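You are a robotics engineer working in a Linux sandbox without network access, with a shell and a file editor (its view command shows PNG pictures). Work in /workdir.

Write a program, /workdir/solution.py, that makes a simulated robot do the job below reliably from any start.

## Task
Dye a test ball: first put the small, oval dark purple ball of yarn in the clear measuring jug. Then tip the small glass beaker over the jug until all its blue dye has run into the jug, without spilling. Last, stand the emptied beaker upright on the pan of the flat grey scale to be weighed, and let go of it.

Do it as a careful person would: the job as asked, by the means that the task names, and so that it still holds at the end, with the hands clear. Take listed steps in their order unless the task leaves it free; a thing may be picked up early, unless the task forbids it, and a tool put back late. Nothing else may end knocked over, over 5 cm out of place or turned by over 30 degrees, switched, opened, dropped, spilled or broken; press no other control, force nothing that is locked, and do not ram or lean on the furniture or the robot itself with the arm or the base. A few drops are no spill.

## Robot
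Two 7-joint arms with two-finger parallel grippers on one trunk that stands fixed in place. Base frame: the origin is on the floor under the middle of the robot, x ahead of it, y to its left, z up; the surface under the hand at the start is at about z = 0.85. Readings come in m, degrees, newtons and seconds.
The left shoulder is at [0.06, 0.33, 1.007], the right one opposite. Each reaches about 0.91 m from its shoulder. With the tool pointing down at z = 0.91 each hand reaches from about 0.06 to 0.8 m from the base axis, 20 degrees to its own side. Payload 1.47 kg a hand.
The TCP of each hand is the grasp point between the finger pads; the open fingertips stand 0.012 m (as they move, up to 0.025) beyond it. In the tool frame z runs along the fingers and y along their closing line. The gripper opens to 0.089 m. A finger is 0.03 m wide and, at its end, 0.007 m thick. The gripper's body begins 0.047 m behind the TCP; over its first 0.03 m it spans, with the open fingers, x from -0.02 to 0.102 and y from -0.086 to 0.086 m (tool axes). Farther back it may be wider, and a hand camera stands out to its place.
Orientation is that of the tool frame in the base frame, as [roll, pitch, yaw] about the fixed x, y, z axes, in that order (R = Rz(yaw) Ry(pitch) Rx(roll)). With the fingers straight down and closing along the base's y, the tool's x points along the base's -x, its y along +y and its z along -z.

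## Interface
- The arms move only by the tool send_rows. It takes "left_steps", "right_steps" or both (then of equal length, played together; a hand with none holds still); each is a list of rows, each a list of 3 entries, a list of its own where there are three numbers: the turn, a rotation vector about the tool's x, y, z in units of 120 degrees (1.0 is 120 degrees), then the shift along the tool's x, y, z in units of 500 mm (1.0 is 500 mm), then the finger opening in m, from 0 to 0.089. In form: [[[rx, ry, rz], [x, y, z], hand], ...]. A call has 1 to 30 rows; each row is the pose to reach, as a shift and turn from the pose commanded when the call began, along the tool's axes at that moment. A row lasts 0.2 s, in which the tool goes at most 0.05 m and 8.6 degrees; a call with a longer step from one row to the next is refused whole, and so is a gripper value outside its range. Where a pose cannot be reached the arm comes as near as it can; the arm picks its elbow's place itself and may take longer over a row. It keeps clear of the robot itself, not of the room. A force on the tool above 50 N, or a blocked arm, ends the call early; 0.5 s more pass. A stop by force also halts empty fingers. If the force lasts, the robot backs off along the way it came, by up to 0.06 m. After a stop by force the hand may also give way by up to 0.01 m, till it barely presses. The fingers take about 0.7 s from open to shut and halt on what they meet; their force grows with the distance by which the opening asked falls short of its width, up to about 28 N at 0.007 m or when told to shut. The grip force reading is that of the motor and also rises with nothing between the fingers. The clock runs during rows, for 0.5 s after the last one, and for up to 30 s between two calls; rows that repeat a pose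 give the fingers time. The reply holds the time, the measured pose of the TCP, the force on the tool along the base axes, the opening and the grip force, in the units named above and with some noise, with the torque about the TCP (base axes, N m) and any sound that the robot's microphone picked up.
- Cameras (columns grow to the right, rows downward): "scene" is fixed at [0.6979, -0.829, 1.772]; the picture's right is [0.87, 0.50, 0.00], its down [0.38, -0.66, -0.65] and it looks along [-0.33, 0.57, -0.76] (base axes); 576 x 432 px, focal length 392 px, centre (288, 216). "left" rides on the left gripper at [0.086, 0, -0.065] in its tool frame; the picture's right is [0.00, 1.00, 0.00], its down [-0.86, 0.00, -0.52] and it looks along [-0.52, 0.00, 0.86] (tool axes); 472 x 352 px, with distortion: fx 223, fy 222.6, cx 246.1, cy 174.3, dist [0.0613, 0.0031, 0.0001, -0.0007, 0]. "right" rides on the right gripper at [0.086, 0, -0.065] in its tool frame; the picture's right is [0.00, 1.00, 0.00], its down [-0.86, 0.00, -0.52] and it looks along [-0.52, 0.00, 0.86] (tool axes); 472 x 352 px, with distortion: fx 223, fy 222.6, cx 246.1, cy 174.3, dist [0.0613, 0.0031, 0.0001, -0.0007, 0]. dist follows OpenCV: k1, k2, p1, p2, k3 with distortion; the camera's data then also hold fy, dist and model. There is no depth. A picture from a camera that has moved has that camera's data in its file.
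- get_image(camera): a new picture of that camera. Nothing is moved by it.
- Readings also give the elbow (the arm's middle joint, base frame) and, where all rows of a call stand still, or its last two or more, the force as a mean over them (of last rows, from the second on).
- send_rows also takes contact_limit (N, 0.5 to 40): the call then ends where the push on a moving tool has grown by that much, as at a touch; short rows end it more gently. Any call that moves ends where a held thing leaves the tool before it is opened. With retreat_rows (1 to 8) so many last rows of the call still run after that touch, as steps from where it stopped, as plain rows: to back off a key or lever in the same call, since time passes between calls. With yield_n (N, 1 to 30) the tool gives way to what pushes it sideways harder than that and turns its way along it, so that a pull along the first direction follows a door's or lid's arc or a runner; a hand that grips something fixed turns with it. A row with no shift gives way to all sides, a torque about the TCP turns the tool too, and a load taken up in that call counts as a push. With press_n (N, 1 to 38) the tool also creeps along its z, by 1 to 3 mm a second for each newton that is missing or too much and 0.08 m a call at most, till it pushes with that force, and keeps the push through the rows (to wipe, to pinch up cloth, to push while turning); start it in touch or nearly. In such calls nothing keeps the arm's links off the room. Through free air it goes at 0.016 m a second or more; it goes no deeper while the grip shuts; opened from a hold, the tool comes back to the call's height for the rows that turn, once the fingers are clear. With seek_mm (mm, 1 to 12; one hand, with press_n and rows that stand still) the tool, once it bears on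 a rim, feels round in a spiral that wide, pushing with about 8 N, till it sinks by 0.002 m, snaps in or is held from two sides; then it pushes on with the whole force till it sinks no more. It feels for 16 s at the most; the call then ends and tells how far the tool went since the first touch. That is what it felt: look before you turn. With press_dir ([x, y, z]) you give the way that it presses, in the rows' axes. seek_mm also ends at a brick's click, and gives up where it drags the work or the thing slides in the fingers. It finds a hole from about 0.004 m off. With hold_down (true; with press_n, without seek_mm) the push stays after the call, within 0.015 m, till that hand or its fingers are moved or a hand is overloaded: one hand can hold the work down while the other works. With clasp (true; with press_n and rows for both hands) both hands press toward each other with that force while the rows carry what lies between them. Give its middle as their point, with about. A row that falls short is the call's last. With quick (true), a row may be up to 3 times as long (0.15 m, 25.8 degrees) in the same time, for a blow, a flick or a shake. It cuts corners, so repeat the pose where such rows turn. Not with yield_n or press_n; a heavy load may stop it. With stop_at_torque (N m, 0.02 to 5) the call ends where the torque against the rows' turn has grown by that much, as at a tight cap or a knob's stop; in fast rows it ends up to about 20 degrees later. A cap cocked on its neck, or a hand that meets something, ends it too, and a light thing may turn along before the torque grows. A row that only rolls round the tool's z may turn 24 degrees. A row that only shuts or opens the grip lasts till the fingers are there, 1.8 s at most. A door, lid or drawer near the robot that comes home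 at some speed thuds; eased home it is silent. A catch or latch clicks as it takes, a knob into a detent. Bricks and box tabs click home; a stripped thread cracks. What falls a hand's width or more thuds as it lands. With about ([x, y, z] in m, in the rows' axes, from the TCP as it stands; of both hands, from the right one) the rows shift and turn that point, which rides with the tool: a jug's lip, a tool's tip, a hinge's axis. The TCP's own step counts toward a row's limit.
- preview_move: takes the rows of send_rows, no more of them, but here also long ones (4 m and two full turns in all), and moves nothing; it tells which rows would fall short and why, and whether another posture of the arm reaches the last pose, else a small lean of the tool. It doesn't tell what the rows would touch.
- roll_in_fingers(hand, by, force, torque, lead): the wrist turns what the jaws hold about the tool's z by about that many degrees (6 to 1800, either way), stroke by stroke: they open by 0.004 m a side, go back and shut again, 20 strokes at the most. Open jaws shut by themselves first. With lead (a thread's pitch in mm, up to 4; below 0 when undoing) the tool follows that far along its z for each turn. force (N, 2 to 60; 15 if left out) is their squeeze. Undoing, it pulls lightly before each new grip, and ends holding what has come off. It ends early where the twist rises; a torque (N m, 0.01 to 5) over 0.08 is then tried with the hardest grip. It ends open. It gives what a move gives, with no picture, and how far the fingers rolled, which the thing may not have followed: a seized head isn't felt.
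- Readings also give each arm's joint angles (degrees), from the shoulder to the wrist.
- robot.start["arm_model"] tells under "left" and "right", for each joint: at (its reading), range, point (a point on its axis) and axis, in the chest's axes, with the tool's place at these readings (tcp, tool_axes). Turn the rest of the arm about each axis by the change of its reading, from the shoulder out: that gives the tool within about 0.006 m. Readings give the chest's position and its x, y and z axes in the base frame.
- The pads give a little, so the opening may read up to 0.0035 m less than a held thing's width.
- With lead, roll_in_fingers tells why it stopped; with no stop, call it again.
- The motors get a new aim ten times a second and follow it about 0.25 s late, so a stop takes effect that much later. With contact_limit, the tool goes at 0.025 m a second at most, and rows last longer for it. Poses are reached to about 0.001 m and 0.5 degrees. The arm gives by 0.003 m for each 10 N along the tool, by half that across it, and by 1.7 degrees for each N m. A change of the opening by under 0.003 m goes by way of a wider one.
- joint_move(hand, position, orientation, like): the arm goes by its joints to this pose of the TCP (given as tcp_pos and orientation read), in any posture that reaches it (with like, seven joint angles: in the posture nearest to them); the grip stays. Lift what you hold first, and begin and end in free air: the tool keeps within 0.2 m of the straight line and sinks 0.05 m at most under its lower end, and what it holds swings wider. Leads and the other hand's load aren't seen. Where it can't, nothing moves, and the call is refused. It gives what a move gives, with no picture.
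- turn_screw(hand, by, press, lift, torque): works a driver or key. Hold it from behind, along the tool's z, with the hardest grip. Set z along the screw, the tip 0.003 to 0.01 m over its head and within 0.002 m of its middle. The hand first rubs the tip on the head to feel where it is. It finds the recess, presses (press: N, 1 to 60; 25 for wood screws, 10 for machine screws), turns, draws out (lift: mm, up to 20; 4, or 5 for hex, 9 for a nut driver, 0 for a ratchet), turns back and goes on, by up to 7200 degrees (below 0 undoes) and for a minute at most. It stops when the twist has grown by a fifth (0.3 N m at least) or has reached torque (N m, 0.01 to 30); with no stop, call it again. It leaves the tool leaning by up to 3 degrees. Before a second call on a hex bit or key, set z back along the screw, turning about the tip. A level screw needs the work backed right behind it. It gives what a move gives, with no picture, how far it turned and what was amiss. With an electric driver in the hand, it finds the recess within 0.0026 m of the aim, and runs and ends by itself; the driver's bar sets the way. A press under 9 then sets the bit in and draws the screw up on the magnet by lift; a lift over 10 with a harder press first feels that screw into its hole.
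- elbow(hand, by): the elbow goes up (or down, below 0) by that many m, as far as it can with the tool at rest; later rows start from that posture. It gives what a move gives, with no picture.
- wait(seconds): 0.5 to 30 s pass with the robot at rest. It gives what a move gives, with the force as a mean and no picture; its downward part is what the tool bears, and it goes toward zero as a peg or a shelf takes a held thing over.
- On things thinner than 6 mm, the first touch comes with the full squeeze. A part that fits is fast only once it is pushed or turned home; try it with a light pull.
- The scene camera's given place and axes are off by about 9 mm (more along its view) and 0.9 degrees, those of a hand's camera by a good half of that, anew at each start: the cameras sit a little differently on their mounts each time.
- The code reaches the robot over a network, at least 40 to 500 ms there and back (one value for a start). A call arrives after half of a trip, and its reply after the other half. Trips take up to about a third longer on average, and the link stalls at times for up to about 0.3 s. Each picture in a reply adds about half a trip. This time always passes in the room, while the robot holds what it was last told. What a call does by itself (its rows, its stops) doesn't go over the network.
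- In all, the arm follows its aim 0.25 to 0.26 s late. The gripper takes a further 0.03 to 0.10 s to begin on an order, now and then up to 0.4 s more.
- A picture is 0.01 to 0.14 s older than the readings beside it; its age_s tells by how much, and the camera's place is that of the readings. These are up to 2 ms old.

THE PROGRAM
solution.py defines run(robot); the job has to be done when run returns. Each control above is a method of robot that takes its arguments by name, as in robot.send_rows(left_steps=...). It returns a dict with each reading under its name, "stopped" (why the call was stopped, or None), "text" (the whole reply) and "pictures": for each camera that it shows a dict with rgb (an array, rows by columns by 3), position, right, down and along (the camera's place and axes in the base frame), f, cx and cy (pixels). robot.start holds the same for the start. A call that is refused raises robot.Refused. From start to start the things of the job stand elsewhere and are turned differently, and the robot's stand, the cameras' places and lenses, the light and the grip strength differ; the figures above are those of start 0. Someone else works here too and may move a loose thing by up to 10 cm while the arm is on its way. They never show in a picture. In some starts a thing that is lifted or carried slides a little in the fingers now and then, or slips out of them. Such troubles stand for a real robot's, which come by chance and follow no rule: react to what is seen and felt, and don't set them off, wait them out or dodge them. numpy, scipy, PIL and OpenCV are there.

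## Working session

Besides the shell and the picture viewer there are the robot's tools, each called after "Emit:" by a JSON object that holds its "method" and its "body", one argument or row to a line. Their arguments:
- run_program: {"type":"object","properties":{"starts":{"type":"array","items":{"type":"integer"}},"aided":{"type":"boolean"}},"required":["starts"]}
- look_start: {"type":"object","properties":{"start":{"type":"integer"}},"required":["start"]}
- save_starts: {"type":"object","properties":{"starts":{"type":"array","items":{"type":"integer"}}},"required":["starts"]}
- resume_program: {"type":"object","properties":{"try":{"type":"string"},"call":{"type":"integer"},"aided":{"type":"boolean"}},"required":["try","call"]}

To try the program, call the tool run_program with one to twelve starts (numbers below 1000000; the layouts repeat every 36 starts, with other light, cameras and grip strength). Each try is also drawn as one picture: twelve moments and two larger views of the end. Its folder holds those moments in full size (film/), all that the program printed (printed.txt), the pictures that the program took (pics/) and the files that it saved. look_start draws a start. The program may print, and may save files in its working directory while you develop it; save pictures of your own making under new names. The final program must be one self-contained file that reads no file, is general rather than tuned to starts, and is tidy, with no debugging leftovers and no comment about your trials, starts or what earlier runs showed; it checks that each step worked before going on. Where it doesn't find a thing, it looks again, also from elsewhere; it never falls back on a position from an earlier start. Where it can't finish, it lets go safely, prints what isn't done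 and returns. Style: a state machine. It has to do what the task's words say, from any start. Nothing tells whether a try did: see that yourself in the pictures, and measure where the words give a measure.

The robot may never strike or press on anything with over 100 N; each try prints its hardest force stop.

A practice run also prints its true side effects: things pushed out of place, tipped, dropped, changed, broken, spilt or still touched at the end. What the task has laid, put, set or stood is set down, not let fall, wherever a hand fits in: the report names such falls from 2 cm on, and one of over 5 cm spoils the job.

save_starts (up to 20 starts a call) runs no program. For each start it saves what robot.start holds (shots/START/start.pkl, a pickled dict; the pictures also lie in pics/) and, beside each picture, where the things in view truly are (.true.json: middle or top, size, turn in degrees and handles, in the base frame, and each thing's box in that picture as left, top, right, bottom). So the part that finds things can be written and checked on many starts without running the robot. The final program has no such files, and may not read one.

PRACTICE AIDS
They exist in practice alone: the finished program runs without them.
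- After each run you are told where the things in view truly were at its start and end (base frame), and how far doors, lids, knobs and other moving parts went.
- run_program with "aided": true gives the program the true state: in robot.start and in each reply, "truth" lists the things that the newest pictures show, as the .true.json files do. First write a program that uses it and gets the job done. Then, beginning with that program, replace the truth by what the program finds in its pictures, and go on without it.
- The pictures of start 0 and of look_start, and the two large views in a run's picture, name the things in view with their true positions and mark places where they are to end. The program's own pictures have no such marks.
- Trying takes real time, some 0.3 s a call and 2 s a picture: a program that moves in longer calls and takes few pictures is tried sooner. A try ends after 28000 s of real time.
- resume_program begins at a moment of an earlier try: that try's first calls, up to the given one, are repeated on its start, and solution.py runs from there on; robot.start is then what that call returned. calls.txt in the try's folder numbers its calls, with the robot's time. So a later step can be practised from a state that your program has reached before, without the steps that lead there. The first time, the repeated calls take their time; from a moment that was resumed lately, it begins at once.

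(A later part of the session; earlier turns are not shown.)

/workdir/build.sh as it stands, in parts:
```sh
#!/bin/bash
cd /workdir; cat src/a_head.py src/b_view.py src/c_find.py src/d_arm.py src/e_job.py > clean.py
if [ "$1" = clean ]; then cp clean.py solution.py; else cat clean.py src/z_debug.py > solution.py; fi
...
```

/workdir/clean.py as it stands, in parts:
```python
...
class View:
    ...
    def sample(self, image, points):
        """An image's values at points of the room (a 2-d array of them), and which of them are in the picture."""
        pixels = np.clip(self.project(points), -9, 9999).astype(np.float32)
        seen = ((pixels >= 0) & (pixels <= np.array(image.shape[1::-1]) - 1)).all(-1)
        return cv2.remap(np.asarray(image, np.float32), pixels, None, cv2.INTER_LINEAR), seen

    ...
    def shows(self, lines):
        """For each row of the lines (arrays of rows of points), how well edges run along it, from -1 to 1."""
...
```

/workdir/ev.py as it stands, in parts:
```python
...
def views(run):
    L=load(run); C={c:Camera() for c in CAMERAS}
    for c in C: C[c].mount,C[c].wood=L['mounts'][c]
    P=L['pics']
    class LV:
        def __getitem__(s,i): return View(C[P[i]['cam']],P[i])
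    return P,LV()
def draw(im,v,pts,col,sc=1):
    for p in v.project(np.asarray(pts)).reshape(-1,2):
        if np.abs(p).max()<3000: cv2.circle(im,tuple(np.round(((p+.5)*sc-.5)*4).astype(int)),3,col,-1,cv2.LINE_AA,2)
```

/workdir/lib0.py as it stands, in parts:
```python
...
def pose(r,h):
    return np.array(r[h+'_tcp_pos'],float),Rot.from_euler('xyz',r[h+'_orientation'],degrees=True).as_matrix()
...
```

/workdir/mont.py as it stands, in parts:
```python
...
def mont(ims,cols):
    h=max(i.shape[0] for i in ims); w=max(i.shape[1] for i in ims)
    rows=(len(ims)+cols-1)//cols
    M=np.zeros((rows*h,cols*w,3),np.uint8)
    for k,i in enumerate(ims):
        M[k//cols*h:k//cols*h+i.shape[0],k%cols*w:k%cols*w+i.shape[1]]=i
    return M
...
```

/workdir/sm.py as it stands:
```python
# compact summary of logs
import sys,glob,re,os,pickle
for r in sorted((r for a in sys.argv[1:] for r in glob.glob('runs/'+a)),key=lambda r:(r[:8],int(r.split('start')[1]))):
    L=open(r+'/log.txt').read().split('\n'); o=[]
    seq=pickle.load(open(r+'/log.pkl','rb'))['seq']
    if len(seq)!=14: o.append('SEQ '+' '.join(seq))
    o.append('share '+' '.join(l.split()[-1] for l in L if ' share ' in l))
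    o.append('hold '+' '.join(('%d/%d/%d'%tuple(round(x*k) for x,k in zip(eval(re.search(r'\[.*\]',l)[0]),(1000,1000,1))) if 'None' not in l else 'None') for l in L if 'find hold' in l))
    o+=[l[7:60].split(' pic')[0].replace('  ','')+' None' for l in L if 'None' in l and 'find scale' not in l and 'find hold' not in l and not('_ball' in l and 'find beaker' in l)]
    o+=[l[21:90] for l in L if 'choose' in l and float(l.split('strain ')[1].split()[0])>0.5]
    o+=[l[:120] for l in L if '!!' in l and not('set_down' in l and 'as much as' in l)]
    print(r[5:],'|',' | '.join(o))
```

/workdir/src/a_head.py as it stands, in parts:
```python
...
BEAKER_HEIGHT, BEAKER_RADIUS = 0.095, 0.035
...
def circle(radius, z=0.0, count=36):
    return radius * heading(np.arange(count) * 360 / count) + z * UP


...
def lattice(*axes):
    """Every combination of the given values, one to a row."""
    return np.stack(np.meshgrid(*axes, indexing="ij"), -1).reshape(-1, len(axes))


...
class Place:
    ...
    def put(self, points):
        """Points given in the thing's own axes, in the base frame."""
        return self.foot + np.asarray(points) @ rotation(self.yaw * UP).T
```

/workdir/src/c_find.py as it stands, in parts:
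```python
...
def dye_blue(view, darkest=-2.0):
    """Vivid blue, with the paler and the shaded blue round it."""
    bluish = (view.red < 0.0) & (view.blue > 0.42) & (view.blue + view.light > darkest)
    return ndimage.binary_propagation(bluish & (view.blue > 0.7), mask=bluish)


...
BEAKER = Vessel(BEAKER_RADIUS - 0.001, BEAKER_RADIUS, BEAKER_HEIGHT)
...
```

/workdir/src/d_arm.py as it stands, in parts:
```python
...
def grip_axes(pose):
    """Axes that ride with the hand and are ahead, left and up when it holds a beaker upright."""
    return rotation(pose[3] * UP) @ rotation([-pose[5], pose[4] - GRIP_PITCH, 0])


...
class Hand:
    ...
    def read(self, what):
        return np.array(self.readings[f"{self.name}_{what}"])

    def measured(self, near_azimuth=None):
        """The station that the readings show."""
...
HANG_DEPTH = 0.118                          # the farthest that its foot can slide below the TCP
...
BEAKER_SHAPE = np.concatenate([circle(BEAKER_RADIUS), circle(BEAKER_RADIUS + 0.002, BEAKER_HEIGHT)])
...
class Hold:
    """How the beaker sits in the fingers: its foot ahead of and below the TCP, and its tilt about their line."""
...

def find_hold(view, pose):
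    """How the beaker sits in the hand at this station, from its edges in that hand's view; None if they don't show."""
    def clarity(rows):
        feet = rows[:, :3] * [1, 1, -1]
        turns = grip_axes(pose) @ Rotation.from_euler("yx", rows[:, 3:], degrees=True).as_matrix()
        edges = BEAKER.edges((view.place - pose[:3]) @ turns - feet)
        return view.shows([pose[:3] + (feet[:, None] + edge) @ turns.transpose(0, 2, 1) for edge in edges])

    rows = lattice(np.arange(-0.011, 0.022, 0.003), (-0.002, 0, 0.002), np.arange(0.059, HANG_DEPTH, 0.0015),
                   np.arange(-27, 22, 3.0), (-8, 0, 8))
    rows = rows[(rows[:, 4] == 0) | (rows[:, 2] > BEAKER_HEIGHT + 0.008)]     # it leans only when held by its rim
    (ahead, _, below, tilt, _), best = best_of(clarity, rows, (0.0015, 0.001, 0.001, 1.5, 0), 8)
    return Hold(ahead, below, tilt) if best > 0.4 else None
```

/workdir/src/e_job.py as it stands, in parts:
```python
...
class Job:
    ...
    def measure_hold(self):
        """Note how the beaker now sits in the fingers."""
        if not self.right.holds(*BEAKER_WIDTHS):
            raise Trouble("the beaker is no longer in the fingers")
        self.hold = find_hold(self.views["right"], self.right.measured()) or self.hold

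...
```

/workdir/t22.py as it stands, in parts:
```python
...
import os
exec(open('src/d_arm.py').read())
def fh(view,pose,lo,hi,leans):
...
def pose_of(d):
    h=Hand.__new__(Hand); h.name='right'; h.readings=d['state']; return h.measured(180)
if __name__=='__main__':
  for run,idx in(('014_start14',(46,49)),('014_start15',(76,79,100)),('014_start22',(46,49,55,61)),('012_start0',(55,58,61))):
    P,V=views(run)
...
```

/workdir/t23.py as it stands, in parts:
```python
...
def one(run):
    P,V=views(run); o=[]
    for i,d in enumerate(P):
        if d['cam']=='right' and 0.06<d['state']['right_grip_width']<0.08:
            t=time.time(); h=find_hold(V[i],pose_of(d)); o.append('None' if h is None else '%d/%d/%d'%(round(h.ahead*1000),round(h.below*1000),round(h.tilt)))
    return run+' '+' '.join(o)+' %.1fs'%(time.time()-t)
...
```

Emit:
{"method": "run_program", "body": {
  "starts": [14,15,28,10,29,30,31,32,33,37,38,39],
  "aided": false
}}

```text
start 14: the program ran to its end; ended at 162 s after 114 calls; force stops 0; side effects: none; picture: runs/015_start14/film.png
truly, at the start (base frame, m): damson yarn ball middle [0.434, 0.28, 0.869], turned -90.0 degrees; measuring jug middle [0.438, 0.001, 0.922], turned -47.0 degrees; dye beaker middle [0.329, -0.193, 0.897], turned -177.0 degrees; yarn scale pan top [0.658, -0.399, 0.868], turned -86.0 degrees
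truly, at the end (base frame, m): damson yarn ball middle [0.433, 0.029, 0.882], turned 64.0 degrees; measuring jug middle [0.438, 0.001, 0.922], turned -47.0 degrees; dye beaker middle [0.656, -0.399, 0.915], turned 100.0 degrees; yarn scale pan top [0.658, -0.399, 0.868], turned -86.0 degrees; yarn scale middle [0.64, -0.4, 0.859], turned -86.0 degrees; yarn scale tare button middle [0.558, -0.461, 0.869], slid to -0.0 (shut 0.0, open 0.002); lint roller drum middle [0.658, -0.549, 0.876], turned to -0.0 degrees (shut 0.0, open 360.0); lint roller middle [0.602, -0.549, 0.876], turned 0.0 degrees; stapler arm middle [0.761, -0.6, 0.891], turned to -0.0 degrees (shut 0.0, open 9.0); stapler middle [0.76, -0.6, 0.866], turned 10.0 degrees; bottle yarn ball middle [0.937, -0.413, 0.895], turned 30.0 degrees; heather yarn ball middle [0.937, -0.507, 0.895], turned 70.0 degrees; threaded madder yarn cop middle [0.7, -0.79, 1.018], turned -90.0 degrees; ball basket middle [0.98, -0.46, 0.915], turned -90.0 degrees; maroon yarn cop middle [0.699, 0.327, 0.873], turned -6.0 degrees; moss yarn ball middle [0.844, -0.106, 0.879], turned -172.0 degrees
truly, parts that move: yarn scale tare button slides from 0 (shut) to 2 (open) mm: -0 at the start, -0 to -0 on the way, -0 at the end; lint roller drum turns from 0 (shut) to 360 (open) degrees: -0 at the start, -0 to -0 on the way, -0 at the end; stapler arm turns from 0 (shut) to 9 (open) degrees: -0 at the start, -0 to -0 on the way, -0 at the end
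Done: the ball in the jug, the dye poured into the jug, the beaker standing on the scale

start 15: the program ran to its end; ended at 203 s after 113 calls; force stops 0; side effects: none; picture: runs/015_start15/film.png
truly, at the start (base frame, m): damson yarn ball middle [0.434, 0.28, 0.869], turned -90.0 degrees; measuring jug middle [0.4, 0.119, 0.922], turned 99.0 degrees; dye beaker middle [0.539, -0.2, 0.897], turned 71.0 degrees; yarn scale pan top [0.658, -0.399, 0.868], turned -86.0 degrees
truly, at the end (base frame, m): damson yarn ball middle [0.392, 0.108, 0.882], turned 60.0 degrees; measuring jug middle [0.4, 0.119, 0.922], turned 99.0 degrees; dye beaker middle [0.656, -0.399, 0.915], turned 49.0 degrees; yarn scale pan top [0.658, -0.399, 0.868], turned -86.0 degrees; yarn scale middle [0.64, -0.4, 0.859], turned -86.0 degrees; yarn scale tare button middle [0.558, -0.461, 0.869], slid to -0.0 (shut 0.0, open 0.002); lint roller drum middle [0.658, -0.549, 0.876], turned to -0.0 degrees (shut 0.0, open 360.0); lint roller middle [0.602, -0.549, 0.876], turned 0.0 degrees; stapler arm middle [0.761, -0.6, 0.891], turned to -0.0 degrees (shut 0.0, open 9.0); stapler middle [0.76, -0.6, 0.866], turned 10.0 degrees; bottle yarn ball middle [0.937, -0.413, 0.895], turned 30.0 degrees; heather yarn ball middle [0.937, -0.507, 0.895], turned 70.0 degrees; rust yarn cop middle [0.535, 0.525, 0.876], turned 83.0 degrees; threaded madder yarn cop middle [0.7, -0.79, 1.018], turned -90.0 degrees; ball basket middle [0.98, -0.46, 0.915], turned -90.0 degrees; moss yarn ball middle [0.844, -0.106, 0.879], turned -172.0 degrees
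truly, parts that move: lint roller drum turns from 0 (shut) to 360 (open) degrees: -0 at the start, -0 to -0 on the way, -0 at the end; stapler arm turns from 0 (shut) to 9 (open) degrees: -0 at the start, -0 to -0 on the way, -0 at the end; yarn scale tare button slides from 0 (shut) to 2 (open) mm: -0 at the start, -0 to -0 on the way, -0 at the end
Done: the ball in the jug, the dye poured into the jug, the beaker standing on the scale

start 28: the program ran to its end; ended at 213 s after 147 calls; force stops 0; side effects: none; picture: runs/015_start28/film.png
truly, at the start (base frame, m): damson yarn ball middle [0.484, 0.28, 0.869], turned -90.0 degrees; measuring jug middle [0.449, 0.009, 0.922], turned 109.0 degrees; dye beaker middle [0.438, -0.339, 0.897], turned -154.0 degrees; yarn scale pan top [0.708, -0.399, 0.868], turned -86.0 degrees
truly, at the end (base frame, m): damson yarn ball middle [0.459, 0.014, 0.882], turned 66.0 degrees; measuring jug middle [0.449, 0.009, 0.922], turned 109.0 degrees; dye beaker middle [0.711, -0.4, 0.915], turned 161.0 degrees; yarn scale pan top [0.708, -0.399, 0.868], turned -86.0 degrees; yarn scale middle [0.69, -0.4, 0.859], turned -86.0 degrees; yarn scale tare button middle [0.608, -0.461, 0.869], slid to -0.0 (shut 0.0, open 0.002); lint roller middle [0.652, -0.549, 0.876], turned 0.0 degrees; lint roller drum middle [0.708, -0.549, 0.876], turned to -0.0 degrees (shut 0.0, open 360.0); stapler arm middle [0.811, -0.6, 0.891], turned to -0.0 degrees (shut 0.0, open 9.0); stapler middle [0.81, -0.6, 0.866], turned 10.0 degrees; bottle yarn ball middle [0.987, -0.413, 0.895], turned 30.0 degrees; threaded madder yarn cop middle [0.75, -0.79, 1.018], turned -90.0 degrees; heather yarn ball middle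 [0.987, -0.507, 0.895], turned 70.0 degrees; ball basket middle [1.03, -0.46, 0.915], turned -90.0 degrees; rust yarn cop middle [0.585, 0.525, 0.876], turned 83.0 degrees; wad of wool waste middle [0.46, -0.715, 0.857], turned -90.0 degrees
truly, parts that move: yarn scale tare button slides from 0 (shut) to 2 (open) mm: -0 at the start, -0 to -0 on the way, -0 at the end; lint roller drum turns from 0 (shut) to 360 (open) degrees: -0 at the start, -0 to -0 on the way, -0 at the end; stapler arm turns from 0 (shut) to 9 (open) degrees: -0 at the start, -0 to -0 on the way, -0 at the end
grasp_beaker: the right hand's move ended early: stopped in row 13 (right hand): the held thing left the tool; the commanded pose is now the measured one
Done: the ball in the jug, the dye poured into the jug, the beaker standing on the scale

start 10: the program ran to its end; ended at 226 s after 180 calls; force stops 0; side effects: spilled 5 ml or g; something was spilt; picture: runs/015_start10/film.png
truly, at the start (base frame, m): damson yarn ball middle [0.384, 0.33, 0.869], turned -90.0 degrees; measuring jug middle [0.283, 0.102, 0.922], turned -112.0 degrees; dye beaker middle [0.388, -0.134, 0.897], turned -111.0 degrees; yarn scale pan top [0.608, -0.349, 0.868], turned -86.0 degrees
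truly, at the end (base frame, m): damson yarn ball middle [0.279, 0.123, 0.881], turned 33.0 degrees; measuring jug middle [0.283, 0.102, 0.922], turned -112.0 degrees; dye beaker middle [0.61, -0.352, 0.915], turned 145.0 degrees; yarn scale pan top [0.608, -0.349, 0.868], turned -86.0 degrees; yarn scale middle [0.59, -0.35, 0.859], turned -86.0 degrees; yarn scale tare button middle [0.508, -0.411, 0.869], slid to -0.0 (shut 0.0, open 0.002); lint roller drum middle [0.608, -0.499, 0.876], turned to -0.0 degrees (shut 0.0, open 360.0); lint roller middle [0.552, -0.499, 0.876], turned 0.0 degrees; stapler arm middle [0.711, -0.55, 0.891], turned to -0.0 degrees (shut 0.0, open 9.0); stapler middle [0.71, -0.55, 0.866], turned 10.0 degrees; bottle yarn ball middle [0.887, -0.363, 0.895], turned 30.0 degrees; heather yarn ball middle [0.887, -0.457, 0.895], turned 70.0 degrees; ball basket middle [0.93, -0.41, 0.915], turned -90.0 degrees; rust yarn cop middle [0.485, 0.575, 0.876], turned 83.0 degrees; moss yarn ball middle [0.794, -0.056, 0.879], turned -172.0 degrees; gorse yarn ball middle [0.973, -0.41, 0.895], turned -50.0 degrees
truly, parts that move: yarn scale tare button slides from 0 (shut) to 2 (open) mm: -0 at the start, -0 to -0 on the way, -0 at the end; lint roller drum turns from 0 (shut) to 360 (open) degrees: -0 at the start, -0 to -0 on the way, -0 at the end; stapler arm turns from 0 (shut) to 9 (open) degrees: -0 at the start, -0 to -0 on the way, -0 at the end
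grasp_beaker: the right hand's move ended early: stopped in row 22 (right hand): the held thing left the tool; the commanded pose is now the measured one
grasp_beaker: the right hand's move ended early: stopped in row 13 (right hand): the held thing left the tool; the commanded pose is now the measured one
Done: the ball in the jug, the dye poured into the jug, the beaker standing on the scale

start 29: the program ran to its end; ended at 169 s after 114 calls; force stops 0; side effects: none; picture: runs/015_start29/film.png
truly, at the start (base frame, m): damson yarn ball middle [0.434, 0.23, 0.869], turned -90.0 degrees; measuring jug middle [0.34, -0.084, 0.922], turned -36.0 degrees; dye beaker middle [0.318, -0.376, 0.897], turned 134.0 degrees; yarn scale pan top [0.658, -0.449, 0.868], turned -86.0 degrees; navy yarn ball middle [0.606, -0.024, 0.873], turned -173.0 degrees; silver marl yarn cop middle [0.737, -0.018, 0.919], turned 83.0 degrees; shaggy cream yarn cop middle [0.736, 0.052, 0.901], turned 66.0 degrees
truly, at the end (base frame, m): damson yarn ball middle [0.336, -0.054, 0.882], turned 63.0 degrees; measuring jug middle [0.34, -0.084, 0.922], turned -36.0 degrees; dye beaker middle [0.652, -0.448, 0.915], turned 87.0 degrees; yarn scale pan top [0.658, -0.449, 0.868], turned -86.0 degrees; yarn scale middle [0.64, -0.45, 0.859], turned -86.0 degrees; yarn scale tare button middle [0.558, -0.511, 0.869], slid to -0.0 (shut 0.0, open 0.002); lint roller drum middle [0.658, -0.599, 0.876], turned to -0.0 degrees (shut 0.0, open 360.0); lint roller middle [0.602, -0.599, 0.876], turned 0.0 degrees; stapler arm middle [0.761, -0.65, 0.891], turned to -0.0 degrees (shut 0.0, open 9.0); stapler middle [0.76, -0.65, 0.866], turned 10.0 degrees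; bottle yarn ball middle [0.937, -0.463, 0.895], turned 30.0 degrees; heather yarn ball middle [0.937, -0.557, 0.895], turned 70.0 degrees; threaded madder yarn cop middle [0.7, -0.84, 1.018], turned -90.0 degrees; ball basket middle [0.98, -0.51, 0.915], turned -90.0 degrees; moss yarn ball middle [0.844, -0.156, 0.879], turned -172.0 degrees; charcoal marl yarn cop middle [0.806, -0.11, 0.925], turned 80.0 degrees
truly, parts that move: yarn scale tare button slides from 0 (shut) to 2 (open) mm: -0 at the start, -0 to -0 on the way, -0 at the end; lint roller drum turns from 0 (shut) to 360 (open) degrees: -0 at the start, -0 to -0 on the way, -0 at the end; stapler arm turns from 0 (shut) to 9 (open) degrees: -0 at the start, -0 to -0 on the way, -0 at the end
Done: the ball in the jug, the dye poured into the jug, the beaker standing on the scale

start 30: the program ran to its end; ended at 196 s after 115 calls; force stops 0; side effects: none; picture: runs/015_start30/film.png
truly, at the start (base frame, m): damson yarn ball middle [0.384, 0.33, 0.869], turned -90.0 degrees; measuring jug middle [0.245, 0.087, 0.922], turned 23.0 degrees; dye beaker middle [0.376, -0.332, 0.897], turned 94.0 degrees; yarn scale pan top [0.608, -0.349, 0.868], turned -86.0 degrees; navy yarn ball middle [0.556, 0.076, 0.873], turned -173.0 degrees
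truly, at the end (base frame, m): damson yarn ball middle [0.21, 0.074, 0.882], turned -164.0 degrees; measuring jug middle [0.245, 0.087, 0.922], turned 23.0 degrees; dye beaker middle [0.607, -0.352, 0.915], turned 53.0 degrees; yarn scale pan top [0.608, -0.349, 0.868], turned -86.0 degrees; yarn scale middle [0.59, -0.35, 0.859], turned -86.0 degrees; yarn scale tare button middle [0.508, -0.411, 0.869], slid to -0.0 (shut 0.0, open 0.002); lint roller drum middle [0.608, -0.499, 0.876], turned to -0.0 degrees (shut 0.0, open 360.0); lint roller middle [0.552, -0.499, 0.876], turned 0.0 degrees; stapler arm middle [0.711, -0.55, 0.891], turned to -0.0 degrees (shut 0.0, open 9.0); stapler middle [0.71, -0.55, 0.866], turned 10.0 degrees; bottle yarn ball middle [0.887, -0.363, 0.895], turned 30.0 degrees; heather yarn ball middle [0.887, -0.457, 0.895], turned 70.0 degrees; ball basket middle [0.93, -0.41, 0.915], turned -90.0 degrees; moss yarn ball middle [0.794, -0.056, 0.879], turned -172.0 degrees; madder yarn ball middle [0.973, -0.316, 0.895], turned -90.0 degrees; gorse yarn ball middle [0.973, -0.41, 0.895], turned -50.0 degrees
truly, parts that move: yarn scale tare button slides from 0 (shut) to 2 (open) mm: -0 at the start, -0 to -0 on the way, -0 at the end; lint roller drum turns from 0 (shut) to 360 (open) degrees: -0 at the start, -0 to -0 on the way, -0 at the end; stapler arm turns from 0 (shut) to 9 (open) degrees: -0 at the start, -0 to -0 on the way, -0 at the end
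Done: the ball in the jug, the dye poured into the jug, the beaker standing on the scale

start 31: the program ran to its end; ended at 219 s after 147 calls; force stops 0; side effects: none; picture: runs/015_start31/film.png
truly, at the start (base frame, m): damson yarn ball middle [0.483, 0.28, 0.869], turned -90.0 degrees; measuring jug middle [0.485, 0.028, 0.922], turned 88.0 degrees; dye beaker middle [0.407, -0.281, 0.897], turned 75.0 degrees; yarn scale pan top [0.708, -0.399, 0.868], turned -86.0 degrees
truly, at the end (base frame, m): damson yarn ball middle [0.476, -0.002, 0.882], turned -146.0 degrees; measuring jug middle [0.485, 0.028, 0.922], turned 88.0 degrees; dye beaker middle [0.71, -0.401, 0.915], turned 14.0 degrees; yarn scale pan top [0.708, -0.399, 0.868], turned -86.0 degrees; yarn scale middle [0.69, -0.4, 0.859], turned -86.0 degrees; yarn scale tare button middle [0.608, -0.461, 0.869], slid to -0.0 (shut 0.0, open 0.002); lint roller middle [0.652, -0.549, 0.876], turned 0.0 degrees; lint roller drum middle [0.708, -0.549, 0.876], turned to -0.0 degrees (shut 0.0, open 360.0); stapler arm middle [0.811, -0.6, 0.891], turned to -0.0 degrees (shut 0.0, open 9.0); stapler middle [0.81, -0.6, 0.866], turned 10.0 degrees; bottle yarn ball middle [0.987, -0.413, 0.895], turned 30.0 degrees; threaded madder yarn cop middle [0.75, -0.79, 1.018], turned -90.0 degrees; heather yarn ball middle [0.987, -0.507, 0.895], turned 70.0 degrees; rust yarn cop middle [0.585, 0.525, 0.876], turned 83.0 degrees; ball basket middle [1.03, -0.46, 0.915], turned -90.0 degrees; wad of wool waste middle [0.46, -0.715, 0.857], turned -90.0 degrees
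truly, parts that move: yarn scale tare button slides from 0 (shut) to 2 (open) mm: -0 at the start, -0 to -0 on the way, -0 at the end; lint roller drum turns from 0 (shut) to 360 (open) degrees: -0 at the start, -0 to -0 on the way, -0 at the end; stapler arm turns from 0 (shut) to 9 (open) degrees: -0 at the start, -0 to -0 on the way, -0 at the end
grasp_beaker: the right hand's move ended early: stopped in row 19 (right hand): the held thing left the tool; the commanded pose is now the measured one
Done: the ball in the jug, the dye poured into the jug, the beaker standing on the scale

start 32: the program ran to its end; ended at 186 s after 114 calls; force stops 0; side effects: none; picture: runs/015_start32/film.png
truly, at the start (base frame, m): damson yarn ball middle [0.434, 0.33, 0.869], turned -90.0 degrees; measuring jug middle [0.317, 0.037, 0.922], turned -178.0 degrees; dye beaker middle [0.277, -0.099, 0.897], turned 38.0 degrees; yarn scale pan top [0.658, -0.349, 0.868], turned -86.0 degrees; navy yarn ball middle [0.606, 0.076, 0.873], turned -173.0 degrees
truly, at the end (base frame, m): damson yarn ball middle [0.327, 0.04, 0.882], turned 6.0 degrees; measuring jug middle [0.317, 0.037, 0.922], turned -178.0 degrees; dye beaker middle [0.658, -0.349, 0.915], turned -41.0 degrees; yarn scale pan top [0.658, -0.349, 0.868], turned -86.0 degrees; yarn scale middle [0.64, -0.35, 0.859], turned -86.0 degrees; yarn scale tare button middle [0.558, -0.411, 0.869], slid to -0.0 (shut 0.0, open 0.002); lint roller drum middle [0.658, -0.499, 0.876], turned to -0.0 degrees (shut 0.0, open 360.0); lint roller middle [0.602, -0.499, 0.876], turned 0.0 degrees; stapler arm middle [0.761, -0.55, 0.891], turned to -0.0 degrees (shut 0.0, open 9.0);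 stapler middle [0.76, -0.55, 0.866], turned 10.0 degrees; bottle yarn ball middle [0.937, -0.363, 0.895], turned 30.0 degrees; heather yarn ball middle [0.937, -0.457, 0.895], turned 70.0 degrees; ball basket middle [0.98, -0.41, 0.915], turned -90.0 degrees; moss yarn ball middle [0.844, -0.056, 0.879], turned -172.0 degrees; charcoal marl yarn cop middle [0.806, -0.01, 0.925], turned 80.0 degrees; madder yarn ball middle [1.023, -0.316, 0.895], turned -90.0 degrees
truly, parts that move: yarn scale tare button slides from 0 (shut) to 2 (open) mm: -0 at the start, -0 to -0 on the way, -0 at the end; lint roller drum turns from 0 (shut) to 360 (open) degrees: -0 at the start, -0 to -0 on the way, -0 at the end; stapler arm turns from 0 (shut) to 9 (open) degrees: -0 at the start, -0 to -0 on the way, -0 at the end
Done: the ball in the jug, the dye poured into the jug, the beaker standing on the scale

start 33: the program ran to its end; ended at 202 s after 114 calls; force stops 0; side effects: none; picture: runs/015_start33/film.png
truly, at the start (base frame, m): damson yarn ball middle [0.434, 0.28, 0.869], turned -90.0 degrees; measuring jug middle [0.322, -0.02, 0.922], turned 112.0 degrees; dye beaker middle [0.512, -0.081, 0.897], turned -178.0 degrees; yarn scale pan top [0.658, -0.399, 0.868], turned -86.0 degrees
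truly, at the end (base frame, m): damson yarn ball middle [0.319, -0.028, 0.882], turned 3.0 degrees; measuring jug middle [0.322, -0.02, 0.922], turned 112.0 degrees; dye beaker middle [0.659, -0.4, 0.915], turned 99.0 degrees; yarn scale pan top [0.658, -0.399, 0.868], turned -86.0 degrees; yarn scale middle [0.64, -0.4, 0.859], turned -86.0 degrees; yarn scale tare button middle [0.558, -0.461, 0.869], slid to -0.0 (shut 0.0, open 0.002); lint roller drum middle [0.658, -0.549, 0.876], turned to -0.0 degrees (shut 0.0, open 360.0); lint roller middle [0.602, -0.549, 0.876], turned 0.0 degrees; stapler arm middle [0.761, -0.6, 0.891], turned to -0.0 degrees (shut 0.0, open 9.0); stapler middle [0.76, -0.6, 0.866], turned 10.0 degrees; bottle yarn ball middle [0.937, -0.413, 0.895], turned 30.0 degrees; heather yarn ball middle [0.937, -0.507, 0.895], turned 70.0 degrees; threaded madder yarn cop middle [0.7, -0.79, 1.018], turned -90.0 degrees; ball basket middle [0.98, -0.46, 0.915], turned -90.0 degrees; moss yarn ball middle [0.844, -0.106, 0.879], turned -172.0 degrees; charcoal marl yarn cop middle [0.806, -0.06, 0.925], turned 80.0 degrees
truly, parts that move: yarn scale tare button slides from 0 (shut) to 2 (open) mm: -0 at the start, -0 to -0 on the way, -0 at the end; lint roller drum turns from 0 (shut) to 360 (open) degrees: -0 at the start, -0 to -0 on the way, -0 at the end; stapler arm turns from 0 (shut) to 9 (open) degrees: -0 at the start, -0 to -0 on the way, -0 at the end
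Done: the ball in the jug, the dye poured into the jug, the beaker standing on the scale

start 37: the program ran to its end; ended at 168 s after 114 calls; force stops 0; side effects: none; picture: runs/015_start37/film.png
truly, at the start (base frame, m): damson yarn ball middle [0.434, 0.33, 0.869], turned -90.0 degrees; measuring jug middle [0.398, 0.144, 0.922], turned -127.0 degrees; dye beaker middle [0.34, -0.038, 0.897], turned -41.0 degrees; yarn scale pan top [0.658, -0.349, 0.868], turned -86.0 degrees
truly, at the end (base frame, m): damson yarn ball middle [0.384, 0.156, 0.882], turned 5.0 degrees; measuring jug middle [0.398, 0.144, 0.922], turned -127.0 degrees; dye beaker middle [0.656, -0.347, 0.915], turned -134.0 degrees; yarn scale pan top [0.658, -0.349, 0.868], turned -86.0 degrees; yarn scale middle [0.64, -0.35, 0.859], turned -86.0 degrees; yarn scale tare button middle [0.558, -0.411, 0.869], slid to -0.0 (shut 0.0, open 0.002); lint roller drum middle [0.658, -0.499, 0.876], turned to -0.0 degrees (shut 0.0, open 360.0); lint roller middle [0.602, -0.499, 0.876], turned 0.0 degrees; stapler arm middle [0.761, -0.55, 0.891], turned to -0.0 degrees (shut 0.0, open 9.0); stapler middle [0.76, -0.55, 0.866], turned 10.0 degrees; bottle yarn ball middle [0.937, -0.363, 0.895], turned 30.0 degrees; heather yarn ball middle [0.937, -0.457, 0.895], turned 70.0 degrees; threaded madder yarn cop middle [0.7, -0.74, 1.018], turned -90.0 degrees; ball basket middle [0.98, -0.41, 0.915], turned -90.0 degrees; rust yarn cop middle [0.535, 0.575, 0.876], turned 83.0 degrees; moss yarn ball middle [0.844, -0.056, 0.879], turned -172.0 degrees
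truly, parts that move: yarn scale tare button slides from 0 (shut) to 2 (open) mm: -0 at the start, -0 to -0 on the way, -0 at the end; lint roller drum turns from 0 (shut) to 360 (open) degrees: -0 at the start, -0 to -0 on the way, -0 at the end; stapler arm turns from 0 (shut) to 9 (open) degrees: -0 at the start, -0 to -0 on the way, -0 at the end
Done: the ball in the jug, the dye poured into the jug, the beaker standing on the scale

start 38: the program ran to its end; ended at 166 s after 115 calls; force stops 0; side effects: none; picture: runs/015_start38/film.png
truly, at the start (base frame, m): damson yarn ball middle [0.384, 0.28, 0.869], turned -90.0 degrees; measuring jug middle [0.348, 0.114, 0.922], turned -11.0 degrees; dye beaker middle [0.246, -0.047, 0.897], turned -156.0 degrees; yarn scale pan top [0.608, -0.399, 0.868], turned -86.0 degrees; navy yarn ball middle [0.556, 0.026, 0.873], turned -173.0 degrees
truly, at the end (base frame, m): damson yarn ball middle [0.323, 0.124, 0.882], turned 53.0 degrees; measuring jug middle [0.348, 0.114, 0.922], turned -11.0 degrees; dye beaker middle [0.61, -0.401, 0.915], turned 98.0 degrees; yarn scale pan top [0.608, -0.399, 0.868], turned -86.0 degrees; yarn scale middle [0.59, -0.4, 0.859], turned -86.0 degrees; yarn scale tare button middle [0.508, -0.461, 0.869], slid to -0.0 (shut 0.0, open 0.002); lint roller drum middle [0.608, -0.549, 0.876], turned to -0.0 degrees (shut 0.0, open 360.0); lint roller middle [0.552, -0.549, 0.876], turned 0.0 degrees; stapler arm middle [0.711, -0.6, 0.891], turned to -0.0 degrees (shut 0.0, open 9.0); stapler middle [0.71, -0.6, 0.866], turned 10.0 degrees; bottle yarn ball middle [0.887, -0.413, 0.895], turned 30.0 degrees; heather yarn ball middle [0.887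, -0.507, 0.895], turned 70.0 degrees; rust yarn cop middle [0.485, 0.525, 0.876], turned 83.0 degrees; threaded madder yarn cop middle [0.65, -0.79, 1.018], turned -90.0 degrees; ball basket middle [0.93, -0.46, 0.915], turned -90.0 degrees; moss yarn ball middle [0.794, -0.106, 0.879], turned -172.0 degrees
truly, parts that move: lint roller drum turns from 0 (shut) to 360 (open) degrees: -0 at the start, -0 to -0 on the way, -0 at the end; stapler arm turns from 0 (shut) to 9 (open) degrees: -0 at the start, -0 to -0 on the way, -0 at the end; yarn scale tare button slides from 0 (shut) to 2 (open) mm: -0 at the start, -0 to -0 on the way, -0 at the end
Done: the ball in the jug, the dye poured into the jug, the beaker standing on the scale

start 39: the program ran to its end; ended at 183 s after 115 calls; force stops 0; side effects: none; picture: runs/015_start39/film.png
truly, at the start (base frame, m): damson yarn ball middle [0.433, 0.33, 0.869], turned -90.0 degrees; measuring jug middle [0.362, 0.189, 0.922], turned -5.0 degrees; dye beaker middle [0.358, -0.021, 0.897], turned -123.0 degrees; yarn scale pan top [0.658, -0.349, 0.868], turned -86.0 degrees; yarn scale tare button middle [0.558, -0.411, 0.869], slid to -0.0 (shut 0.0, open 0.002)
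truly, at the end (base frame, m): damson yarn ball middle [0.328, 0.184, 0.882], turned 15.0 degrees; measuring jug middle [0.362, 0.189, 0.922], turned -5.0 degrees; dye beaker middle [0.658, -0.349, 0.915], turned 145.0 degrees; yarn scale pan top [0.658, -0.349, 0.868], turned -86.0 degrees; yarn scale middle [0.64, -0.35, 0.859], turned -86.0 degrees; yarn scale tare button middle [0.558, -0.411, 0.869], slid to -0.0 (shut 0.0, open 0.002); lint roller drum middle [0.658, -0.499, 0.876], turned to -0.0 degrees (shut 0.0, open 360.0); lint roller middle [0.602, -0.499, 0.876], turned 0.0 degrees; stapler arm middle [0.761, -0.55, 0.891], turned to -0.0 degrees (shut 0.0, open 9.0); stapler middle [0.76, -0.55, 0.866], turned 10.0 degrees; bottle yarn ball middle [0.937, -0.363, 0.895], turned 30.0 degrees; heather yarn ball middle [0.937, -0.457, 0.895], turned 70.0 degrees; rust yarn cop middle [0.535, 0.575, 0.876], turned 83.0 degrees; threaded madder yarn cop middle [0.7, -0.74, 1.018], turned -90.0 degrees; ball basket middle [0.98, -0.41, 0.915], turned -90.0 degrees; moss yarn ball middle [0.844, -0.056, 0.879], turned -172.0 degrees
truly, parts that move: yarn scale tare button slides from 0 (shut) to 2 (open) mm: -0 at the start, -0 to -0 on the way, -0 at the end; lint roller drum turns from 0 (shut) to 360 (open) degrees: -0 at the start, -0 to -0 on the way, -0 at the end; stapler arm turns from 0 (shut) to 9 (open) degrees: -0 at the start, -0 to -0 on the way, -0 at the end
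Done: the ball in the jug, the dye poured into the jug, the beaker standing on the scale
```

```bash
cd /workdir && sed -i "s/if '!!' in l and not(/if '!!' in l and not('lower_ball' in l and 'thud' in l) and not(/" sm.py && python3 sm.py '015_*' | cut -c1-700
```

```text
015_start10 | SEQ survey reach_ball grasp_ball carry_ball lower_ball check_ball reach_beaker grasp_beaker recover reach_beaker grasp_beaker recover reach_beaker grasp_beaker carry_dye pour check_dye carry_beaker set_down check_beaker | share 0.59 0.80 | hold 3/72/-4 2/72/-5 3/74/-6 3/73/-7 3/71/-13 7/72/-9 |  102.0 grasp_beaker  !! stopped in row 22 (right hand): the held thing left the tool; the commanded pose is now the meas |  134.6 grasp_beaker  !! stopped in row 13 (right hand): the held thing left the tool; the commanded pose is now the meas
015_start14 | share 0.55 0.64 | hold 3/72/-1 3/72/-1 6/71/1 3/72/-4 -5/74/-4 -6/75/-5
015_start15 | share 0.53 0.70 | hold 4/70/0 4/70/2 6/72/2 6/71/-8 7/71/-9 7/70/-9
015_start28 | SEQ survey reach_ball grasp_ball carry_ball lower_ball check_ball reach_beaker grasp_beaker recover reach_beaker grasp_beaker carry_dye pour check_dye carry_beaker set_down check_beaker | share 0.55 0.54 | hold 6/69/0 5/70/0 7/69/3 7/69/-1 8/70/-4 7/68/0 |  111.2 grasp_beaker  !! stopped in row 13 (right hand): the held thing left the tool; the commanded pose is now the meas
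015_start29 | share 0.57 0.48 | hold 8/71/0 6/73/-3 5/70/0 6/74/-4 7/72/-3 5/72/-2
015_start30 | share 0.54 0.80 | hold 3/71/1 3/73/2 0/78/-2 2/77/-4 1/80/-9 2/80/-9
015_start31 | SEQ survey reach_ball grasp_ball carry_ball lower_ball check_ball reach_beaker grasp_beaker recover reach_beaker grasp_beaker carry_dye pour check_dye carry_beaker set_down check_beaker | share 0.41 0.67 | hold 4/69/0 6/68/4 10/58/-27 -5/58/-27 7/71/3 2/69/-2 |  114.8 grasp_beaker  !! stopped in row 19 (right hand): the held thing left the tool; the commanded pose is now the meas
015_start32 | share 0.57 0.67 | hold 9/71/1 7/72/0 7/72/0 7/71/2 11/72/-2 9/71/1
015_start33 | share 0.41 0.65 | hold 4/69/3 -2/80/-2 -2/81/0 -3/81/-2 -7/82/-3 -6/81/-3
015_start37 | share 0.58 0.82 | hold 7/70/2 6/72/-1 7/71/2 6/72/-1 8/71/-1 7/72/-2
015_start38 | share 0.56 0.72 | hold 4/75/2 2/75/-2 2/74/0 6/59/-27 -4/77/-10 -2/76/-8
015_start39 | share 0.58 0.87 | hold 4/72/-1 4/71/-1 4/72/0 4/71/-1 7/69/0 8/72/-3
```

```bash
cd /workdir && cat > t24.py <<'E'
from t22 import *
ims=[]
P,V=views('015_start10')
print([(i,d['tag']) for i,d in enumerate(P) if d['cam']=='right'][14:20])
for i in (31,49,52): ims.append(P[i]['rgb'][:,:,::-1].copy())
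for run,idx in(('015_start31',(73,76)),('015_start38',(55,))):
    P,V=views(run)
    for i in idx:
        po=pose_of(P[i]); h=find_hold(V[i],po); im=P[i]['rgb'][:,:,::-1].copy(); draw(im,V[i],h.put(BEAKER_SHAPE,po),(0,0,255)); ims.append(im)
        print(run,i,P[i]['tag'],fh(V[i],po,.056,.104,[0]),fh(V[i],po,.069,.085,[0]))
cv2.imwrite('v/o.png',mont(ims,3))
E
python3 t24.py; grep -h -B1 "left the tool" runs/01*/log.txt | grep " right [0-9]" | cut -c1-150
```

```text
[(43, 'grasp_beaker'), (46, 'recover'), (49, 'reach_beaker'), (52, 'reach_beaker'), (55, 'grasp_beaker'), (58, 'grasp_beaker')]
015_start31 73 pour [ 10   1  58 -27   0] 0.73 [ 4  0 70  0  0] 0.66
015_start31 76 check_dye [ -5  -2  58 -27   0] 0.71 [ 5  0 70  0  0] 0.68
015_start38 55 check_dye [  6   0  59 -27   0] 0.66 [ 1  0 74 -6  0] 0.59
 113.9 put_back      right 11 [0.3255, -0.1936, 0.9456] [-4, -41, 15, 157, 35, 64, 84] F [-2.0, 0.6, 4.6] w 0.0156 27.3
 148.5 grasp_beaker  right 26 [0.54, -0.1995, 1.0099] [18, -13, -13, 137, 64, 38, 82] F [-0.4, 0.2, 0.7] w 0.0001 20.0
 102.0 grasp_beaker  right 26 [0.3879, -0.1402, 1.0717] [-7, -22, 7, 132, 52, 86, 67] F [0.1, 0.4, 0.0] w 0.0003 21.2
 134.6 grasp_beaker  right 26 [0.3643, -0.1422, 0.9983] [-4, -13, 6, 134, 46, 86, 52] F [-0.4, 0.0, 0.0] w 0.0 21.1
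 111.2 grasp_beaker  right 26 [0.4381, -0.3432, 0.9974] [-24, -8, -5, 130, 45, 84, 53] F [0.2, 0.1, 0.5] w 0.0 23.0
 114.8 grasp_beaker  right 26 [0.4066, -0.2832, 1.0469] [-1, -17, -18, 130, 40, 89, 59] F [-0.5, -0.2, -0.5] w 0.0001 20.9
```

View /workdir/v/o.png

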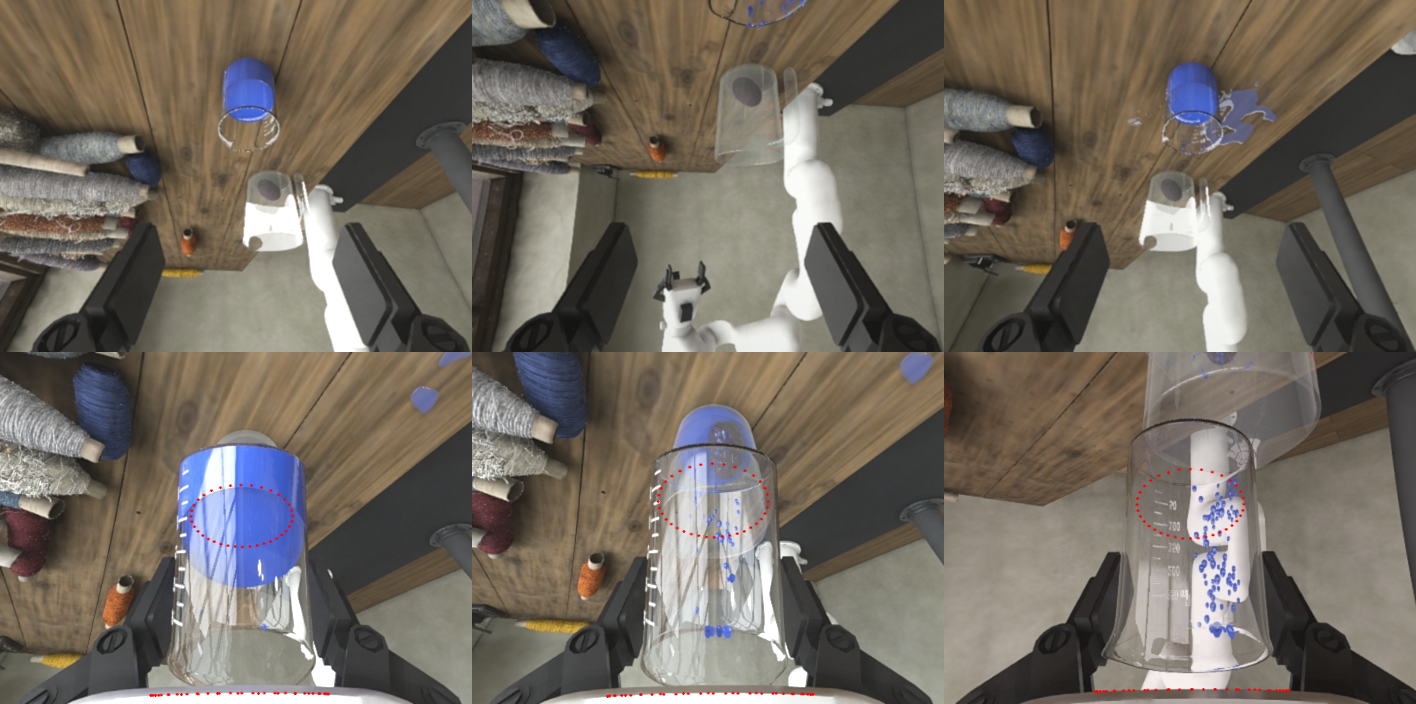

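```bash
cd /workdir && cat > t25.py <<'E'
from t22 import *
rows = lattice(np.arange(-0.011, 0.022, 0.003), (-0.002, 0, 0.002), np.arange(0.065, HANG_DEPTH, 0.001), np.arange(-27, 22, 1.5), (-8, 0, 8))
rows = rows[(rows[:, 4] == 0) | (rows[:, 2] > BEAKER_HEIGHT + 0.008)]
W=np.array([[3,1,1,1],[2,1,1,1],[1,1,1,1],[2,2,1,1],[3,2,1,1]],float); W/=W.sum(1,keepdims=True)
def one(run):
    P,V=views(run); o=[]
    for i,d in enumerate(P):
        if d['cam']=='right' and 0.06<d['state']['right_grip_width']<0.08:
            view=V[i]; pose=pose_of(d)
            def parts(rows):
                feet = rows[:, :3] * [1, 1, -1]
                turns = grip_axes(pose) @ Rotation.from_euler("yx", rows[:, 3:], degrees=True).as_matrix()
                edges = BEAKER.edges((view.place - pose[:3]) @ turns - feet)
                return np.array([view.shows([pose[:3] + (feet[:, None] + edge) @ turns.transpose(0, 2, 1)]) for edge in edges]).T
            S=np.concatenate([parts(p) for p in np.array_split(rows,50)]).astype(np.float32)
            keep=np.unique(np.argsort(-(S@W.T),axis=0)[:1500])
            o.append((run,i,rows[keep],S[keep]))
    return o
from multiprocessing import Pool
runs=sorted(os.path.basename(r) for a in sys.argv[1:] for r in glob.glob('runs/'+a))
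with Pool(2) as p: R=sum(p.map(one,runs),[])
pickle.dump(R,open('/tmp/hold.pkl','wb'))
for w in W:
    M=[]
    for run,i,r,S in R:
        t=r[(S@W[4]).argmax()] if run!='014_start14' else np.array([0,0,.114,-2,8]); far=(abs(r[:,2]-t[2])>0.007)|(abs(r[:,3]-t[3])>8); s=S@w
        M.append((s[~far].max(),s[far].max(initial=0)))
    M=np.array(M); d=M[:,0]-M[:,1]
    print(w,'true',np.percentile(M[:,0],[0,5,50]),'false',np.percentile(M[:,1],[50,95,100]),'margin',np.percentile(d,[0,1,5,50]),[(R[k][0],R[k][1]) for k in np.argsort(d)[:3]])
E
time OMP_NUM_THREADS=1 python3 t25.py '01[2345]_*'
```

```text
[0.5  0.17 0.17 0.17] true [0.4  0.44 0.55] false [0.38 0.45 0.53] margin [0.01 0.05 0.07 0.16] [('015_start30', 55), ('015_start29', 55), ('014_start19', 58)]
[0.4 0.2 0.2 0.2] true [0.45 0.49 0.59] false [0.43 0.51 0.59] margin [0.02 0.04 0.07 0.15] [('015_start30', 55), ('014_start19', 58), ('012_start17', 55)]
[0.25 0.25 0.25 0.25] true [0.47 0.56 0.65] false [0.53 0.61 0.67] margin [0.03 0.03 0.04 0.12] [('012_start17', 55), ('014_start19', 58), ('014_start25', 61)]
[0.33 0.33 0.17 0.17] true [0.46 0.54 0.64] false [0.49 0.56 0.61] margin [0.02 0.04 0.06 0.14] [('015_start30', 55), ('014_start25', 61), ('012_start17', 55)]
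[0.43 0.29 0.14 0.14] true [0.45 0.49 0.59] false [0.43 0.49 0.56] margin [0.01 0.05 0.07 0.16] [('015_start30', 55), ('014_start25', 58), ('015_start29', 55)]
real	1m37.800s
user	3m5.845s
sys	0m0.689s
```

```bash
cd /workdir && cat > sub.py <<'E'
def sub(p,*pairs):
    s=open(p).read()
    for a,b in pairs:
        assert s.count(a)==1,(p,a,s.count(a))
        s=s.replace(a,b)
    open(p,'w').write(s)
def between(p,a,b):
    s=open(p).read(); i=s.index(a); return s[i:s.index(b,i)]
E
python3 - <<'E'
from sub import *
sub('src/d_arm.py',('''def find_hold(view, pose):
    """How the beaker sits in the hand at this station, from its edges in that hand's view; None if they don't show."""
''','''def find_hold(view, pose, before):
    """How the beaker sits in the hand at this station, from its edges in that hand's view; None if they don't show.

    A hold that differs much from the one before has to show more clearly.
    """
'''),
('''        return view.shows([pose[:3] + (feet[:, None] + edge) @ turns.transpose(0, 2, 1) for edge in edges])
''','''        shown = view.shows([pose[:3] + (feet[:, None] + edge) @ turns.transpose(0, 2, 1) for edge in edges])
        change = np.hypot((rows[:, 2] - before.below) / 0.025, (rows[:, 3] - before.tilt) / 20)
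        return shown - 0.1 * np.minimum(change, 1)
'''),("np.arange(0.059, HANG_DEPTH","np.arange(0.066, HANG_DEPTH"),("if best > 0.4 else","if best > 0.36 else"))
sub('src/e_job.py',("self.right.measured()) or","self.right.measured(), self.hold) or"))
E
cat > t23.py <<'E'
from t22 import *
def one(run):
    P,V=views(run); o=[]; H=Hold(); sh=[]
    for i,d in enumerate(P):
        if d['cam']!='right': continue
        if not 0.06<d['state']['right_grip_width']<0.08: H=Hold(); continue
        h=find_hold(V[i],pose_of(d),H); H=h or H; o.append('None' if h is None else '%d/%d'%(round(h.below*1000),round(h.tilt)))
        floor = H.put([circle(radius, 0.003) for radius in (0.01, 0.02, 0.027)], pose_of(d))
        sh.append((d['tag'] in('check_dye','set_down','carry_beaker'),d['tag'],float(V[i].sample(dye_blue(V[i]), floor)[0].mean())))
    return run[:3]+'_'+run[9:]+' '+' '.join(o),sh
from multiprocessing import Pool
runs=sorted(os.path.basename(r) for a in sys.argv[1:] for r in glob.glob('runs/'+a))
with Pool(2) as p: R=p.map(one,runs)
print('; '.join(r[0] for r in R)); S=sum((r[1] for r in R),[])
for tag in('grasp_beaker','carry_dye','check_dye','set_down'): print(tag,np.percentile([s[2] for s in S if s[1]==tag],[0,5,50,95,100]))
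E
OMP_NUM_THREADS=1 python3 t23.py '01[45]_*'; grep -h "pour          wait" runs/01[2-5]*/log.txt | sed 's/.*, //' | tr -d ']' | sort -n | tr '\n' ' '
```

```text
014_10 68/1 69/1 70/0 68/-2 68/-2 69/-3 69/-4; 014_11 70/0 70/1 70/0 71/0 71/-2 71/-2; 014_14 113/-2 114/-3; 014_15 92/0 93/-2 73/-3 72/-3 73/-3 73/-3 72/-4 72/-3; 014_16 70/0 70/1 71/0 70/0 71/-1 70/-1; 014_19 70/2 69/0 71/2 71/0 73/-5 75/-6; 014_20 70/2 75/-2 76/-3 74/-2 77/-4 77/-4; 014_22 74/0 78/-3 78/-3 79/-4 80/-4 82/-5; 014_24 70/0 68/2 69/2 71/-2 70/-1 69/1; 014_25 71/4 70/3 70/0 72/-2 72/-4 72/-4; 014_26 71/0 72/-1 70/0 72/1 73/-2 73/-3; 014_28 72/0 72/0 72/1 72/1 73/-3 72/-1 72/-1 72/-1 71/0; 015_10 72/-4 73/-5 74/-6 73/-7 71/-13 72/-14; 015_14 71/0 72/-1 72/1 73/-4 74/-4 75/-5; 015_15 70/0 70/2 71/2 71/-8 71/-9 70/-9; 015_28 69/0 69/0 69/1 69/0 68/-1 68/-1; 015_29 71/0 73/-3 70/0 73/-3 72/-3 72/-2; 015_30 71/0 73/2 78/-2 77/-4 79/-6 81/-9; 015_31 69/0 69/2 70/0 70/0 71/2 69/-2; 015_32 71/2 72/0 72/0 73/0 72/-1 71/0; 015_33 69/3 80/-2 81/-2 81/-2 82/-3 81/-3; 015_37 72/0 72/0 71/2 72/1 70/0 72/-2; 015_38 75/1 75/-1 75/0 74/-6 77/-9 77/-8; 015_39 72/-1 71/-1 73/0 71/-1 70/-1 72/-3
grasp_beaker [0.87 0.98 1.   1.   1.  ]
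carry_dye [0.97 0.98 1.   1.   1.  ]
check_dye [0.   0.   0.   0.02 0.02]
set_down [0.   0.   0.   0.01 0.02]
-1.19 -1.11 -1.1 -1.07 -1.06 -1.05 -1.05 -1.03 -1.02 -1.01 -1.01 -1.01 -1.01 -1.0 -1.0 -0.99 -0.97 -0.97 -0.95 -0.95 -0.94 -0.93 -0.91 -0.9 -0.89 -0.87 -0.87 -0.87 -0.82 -0.82 
```

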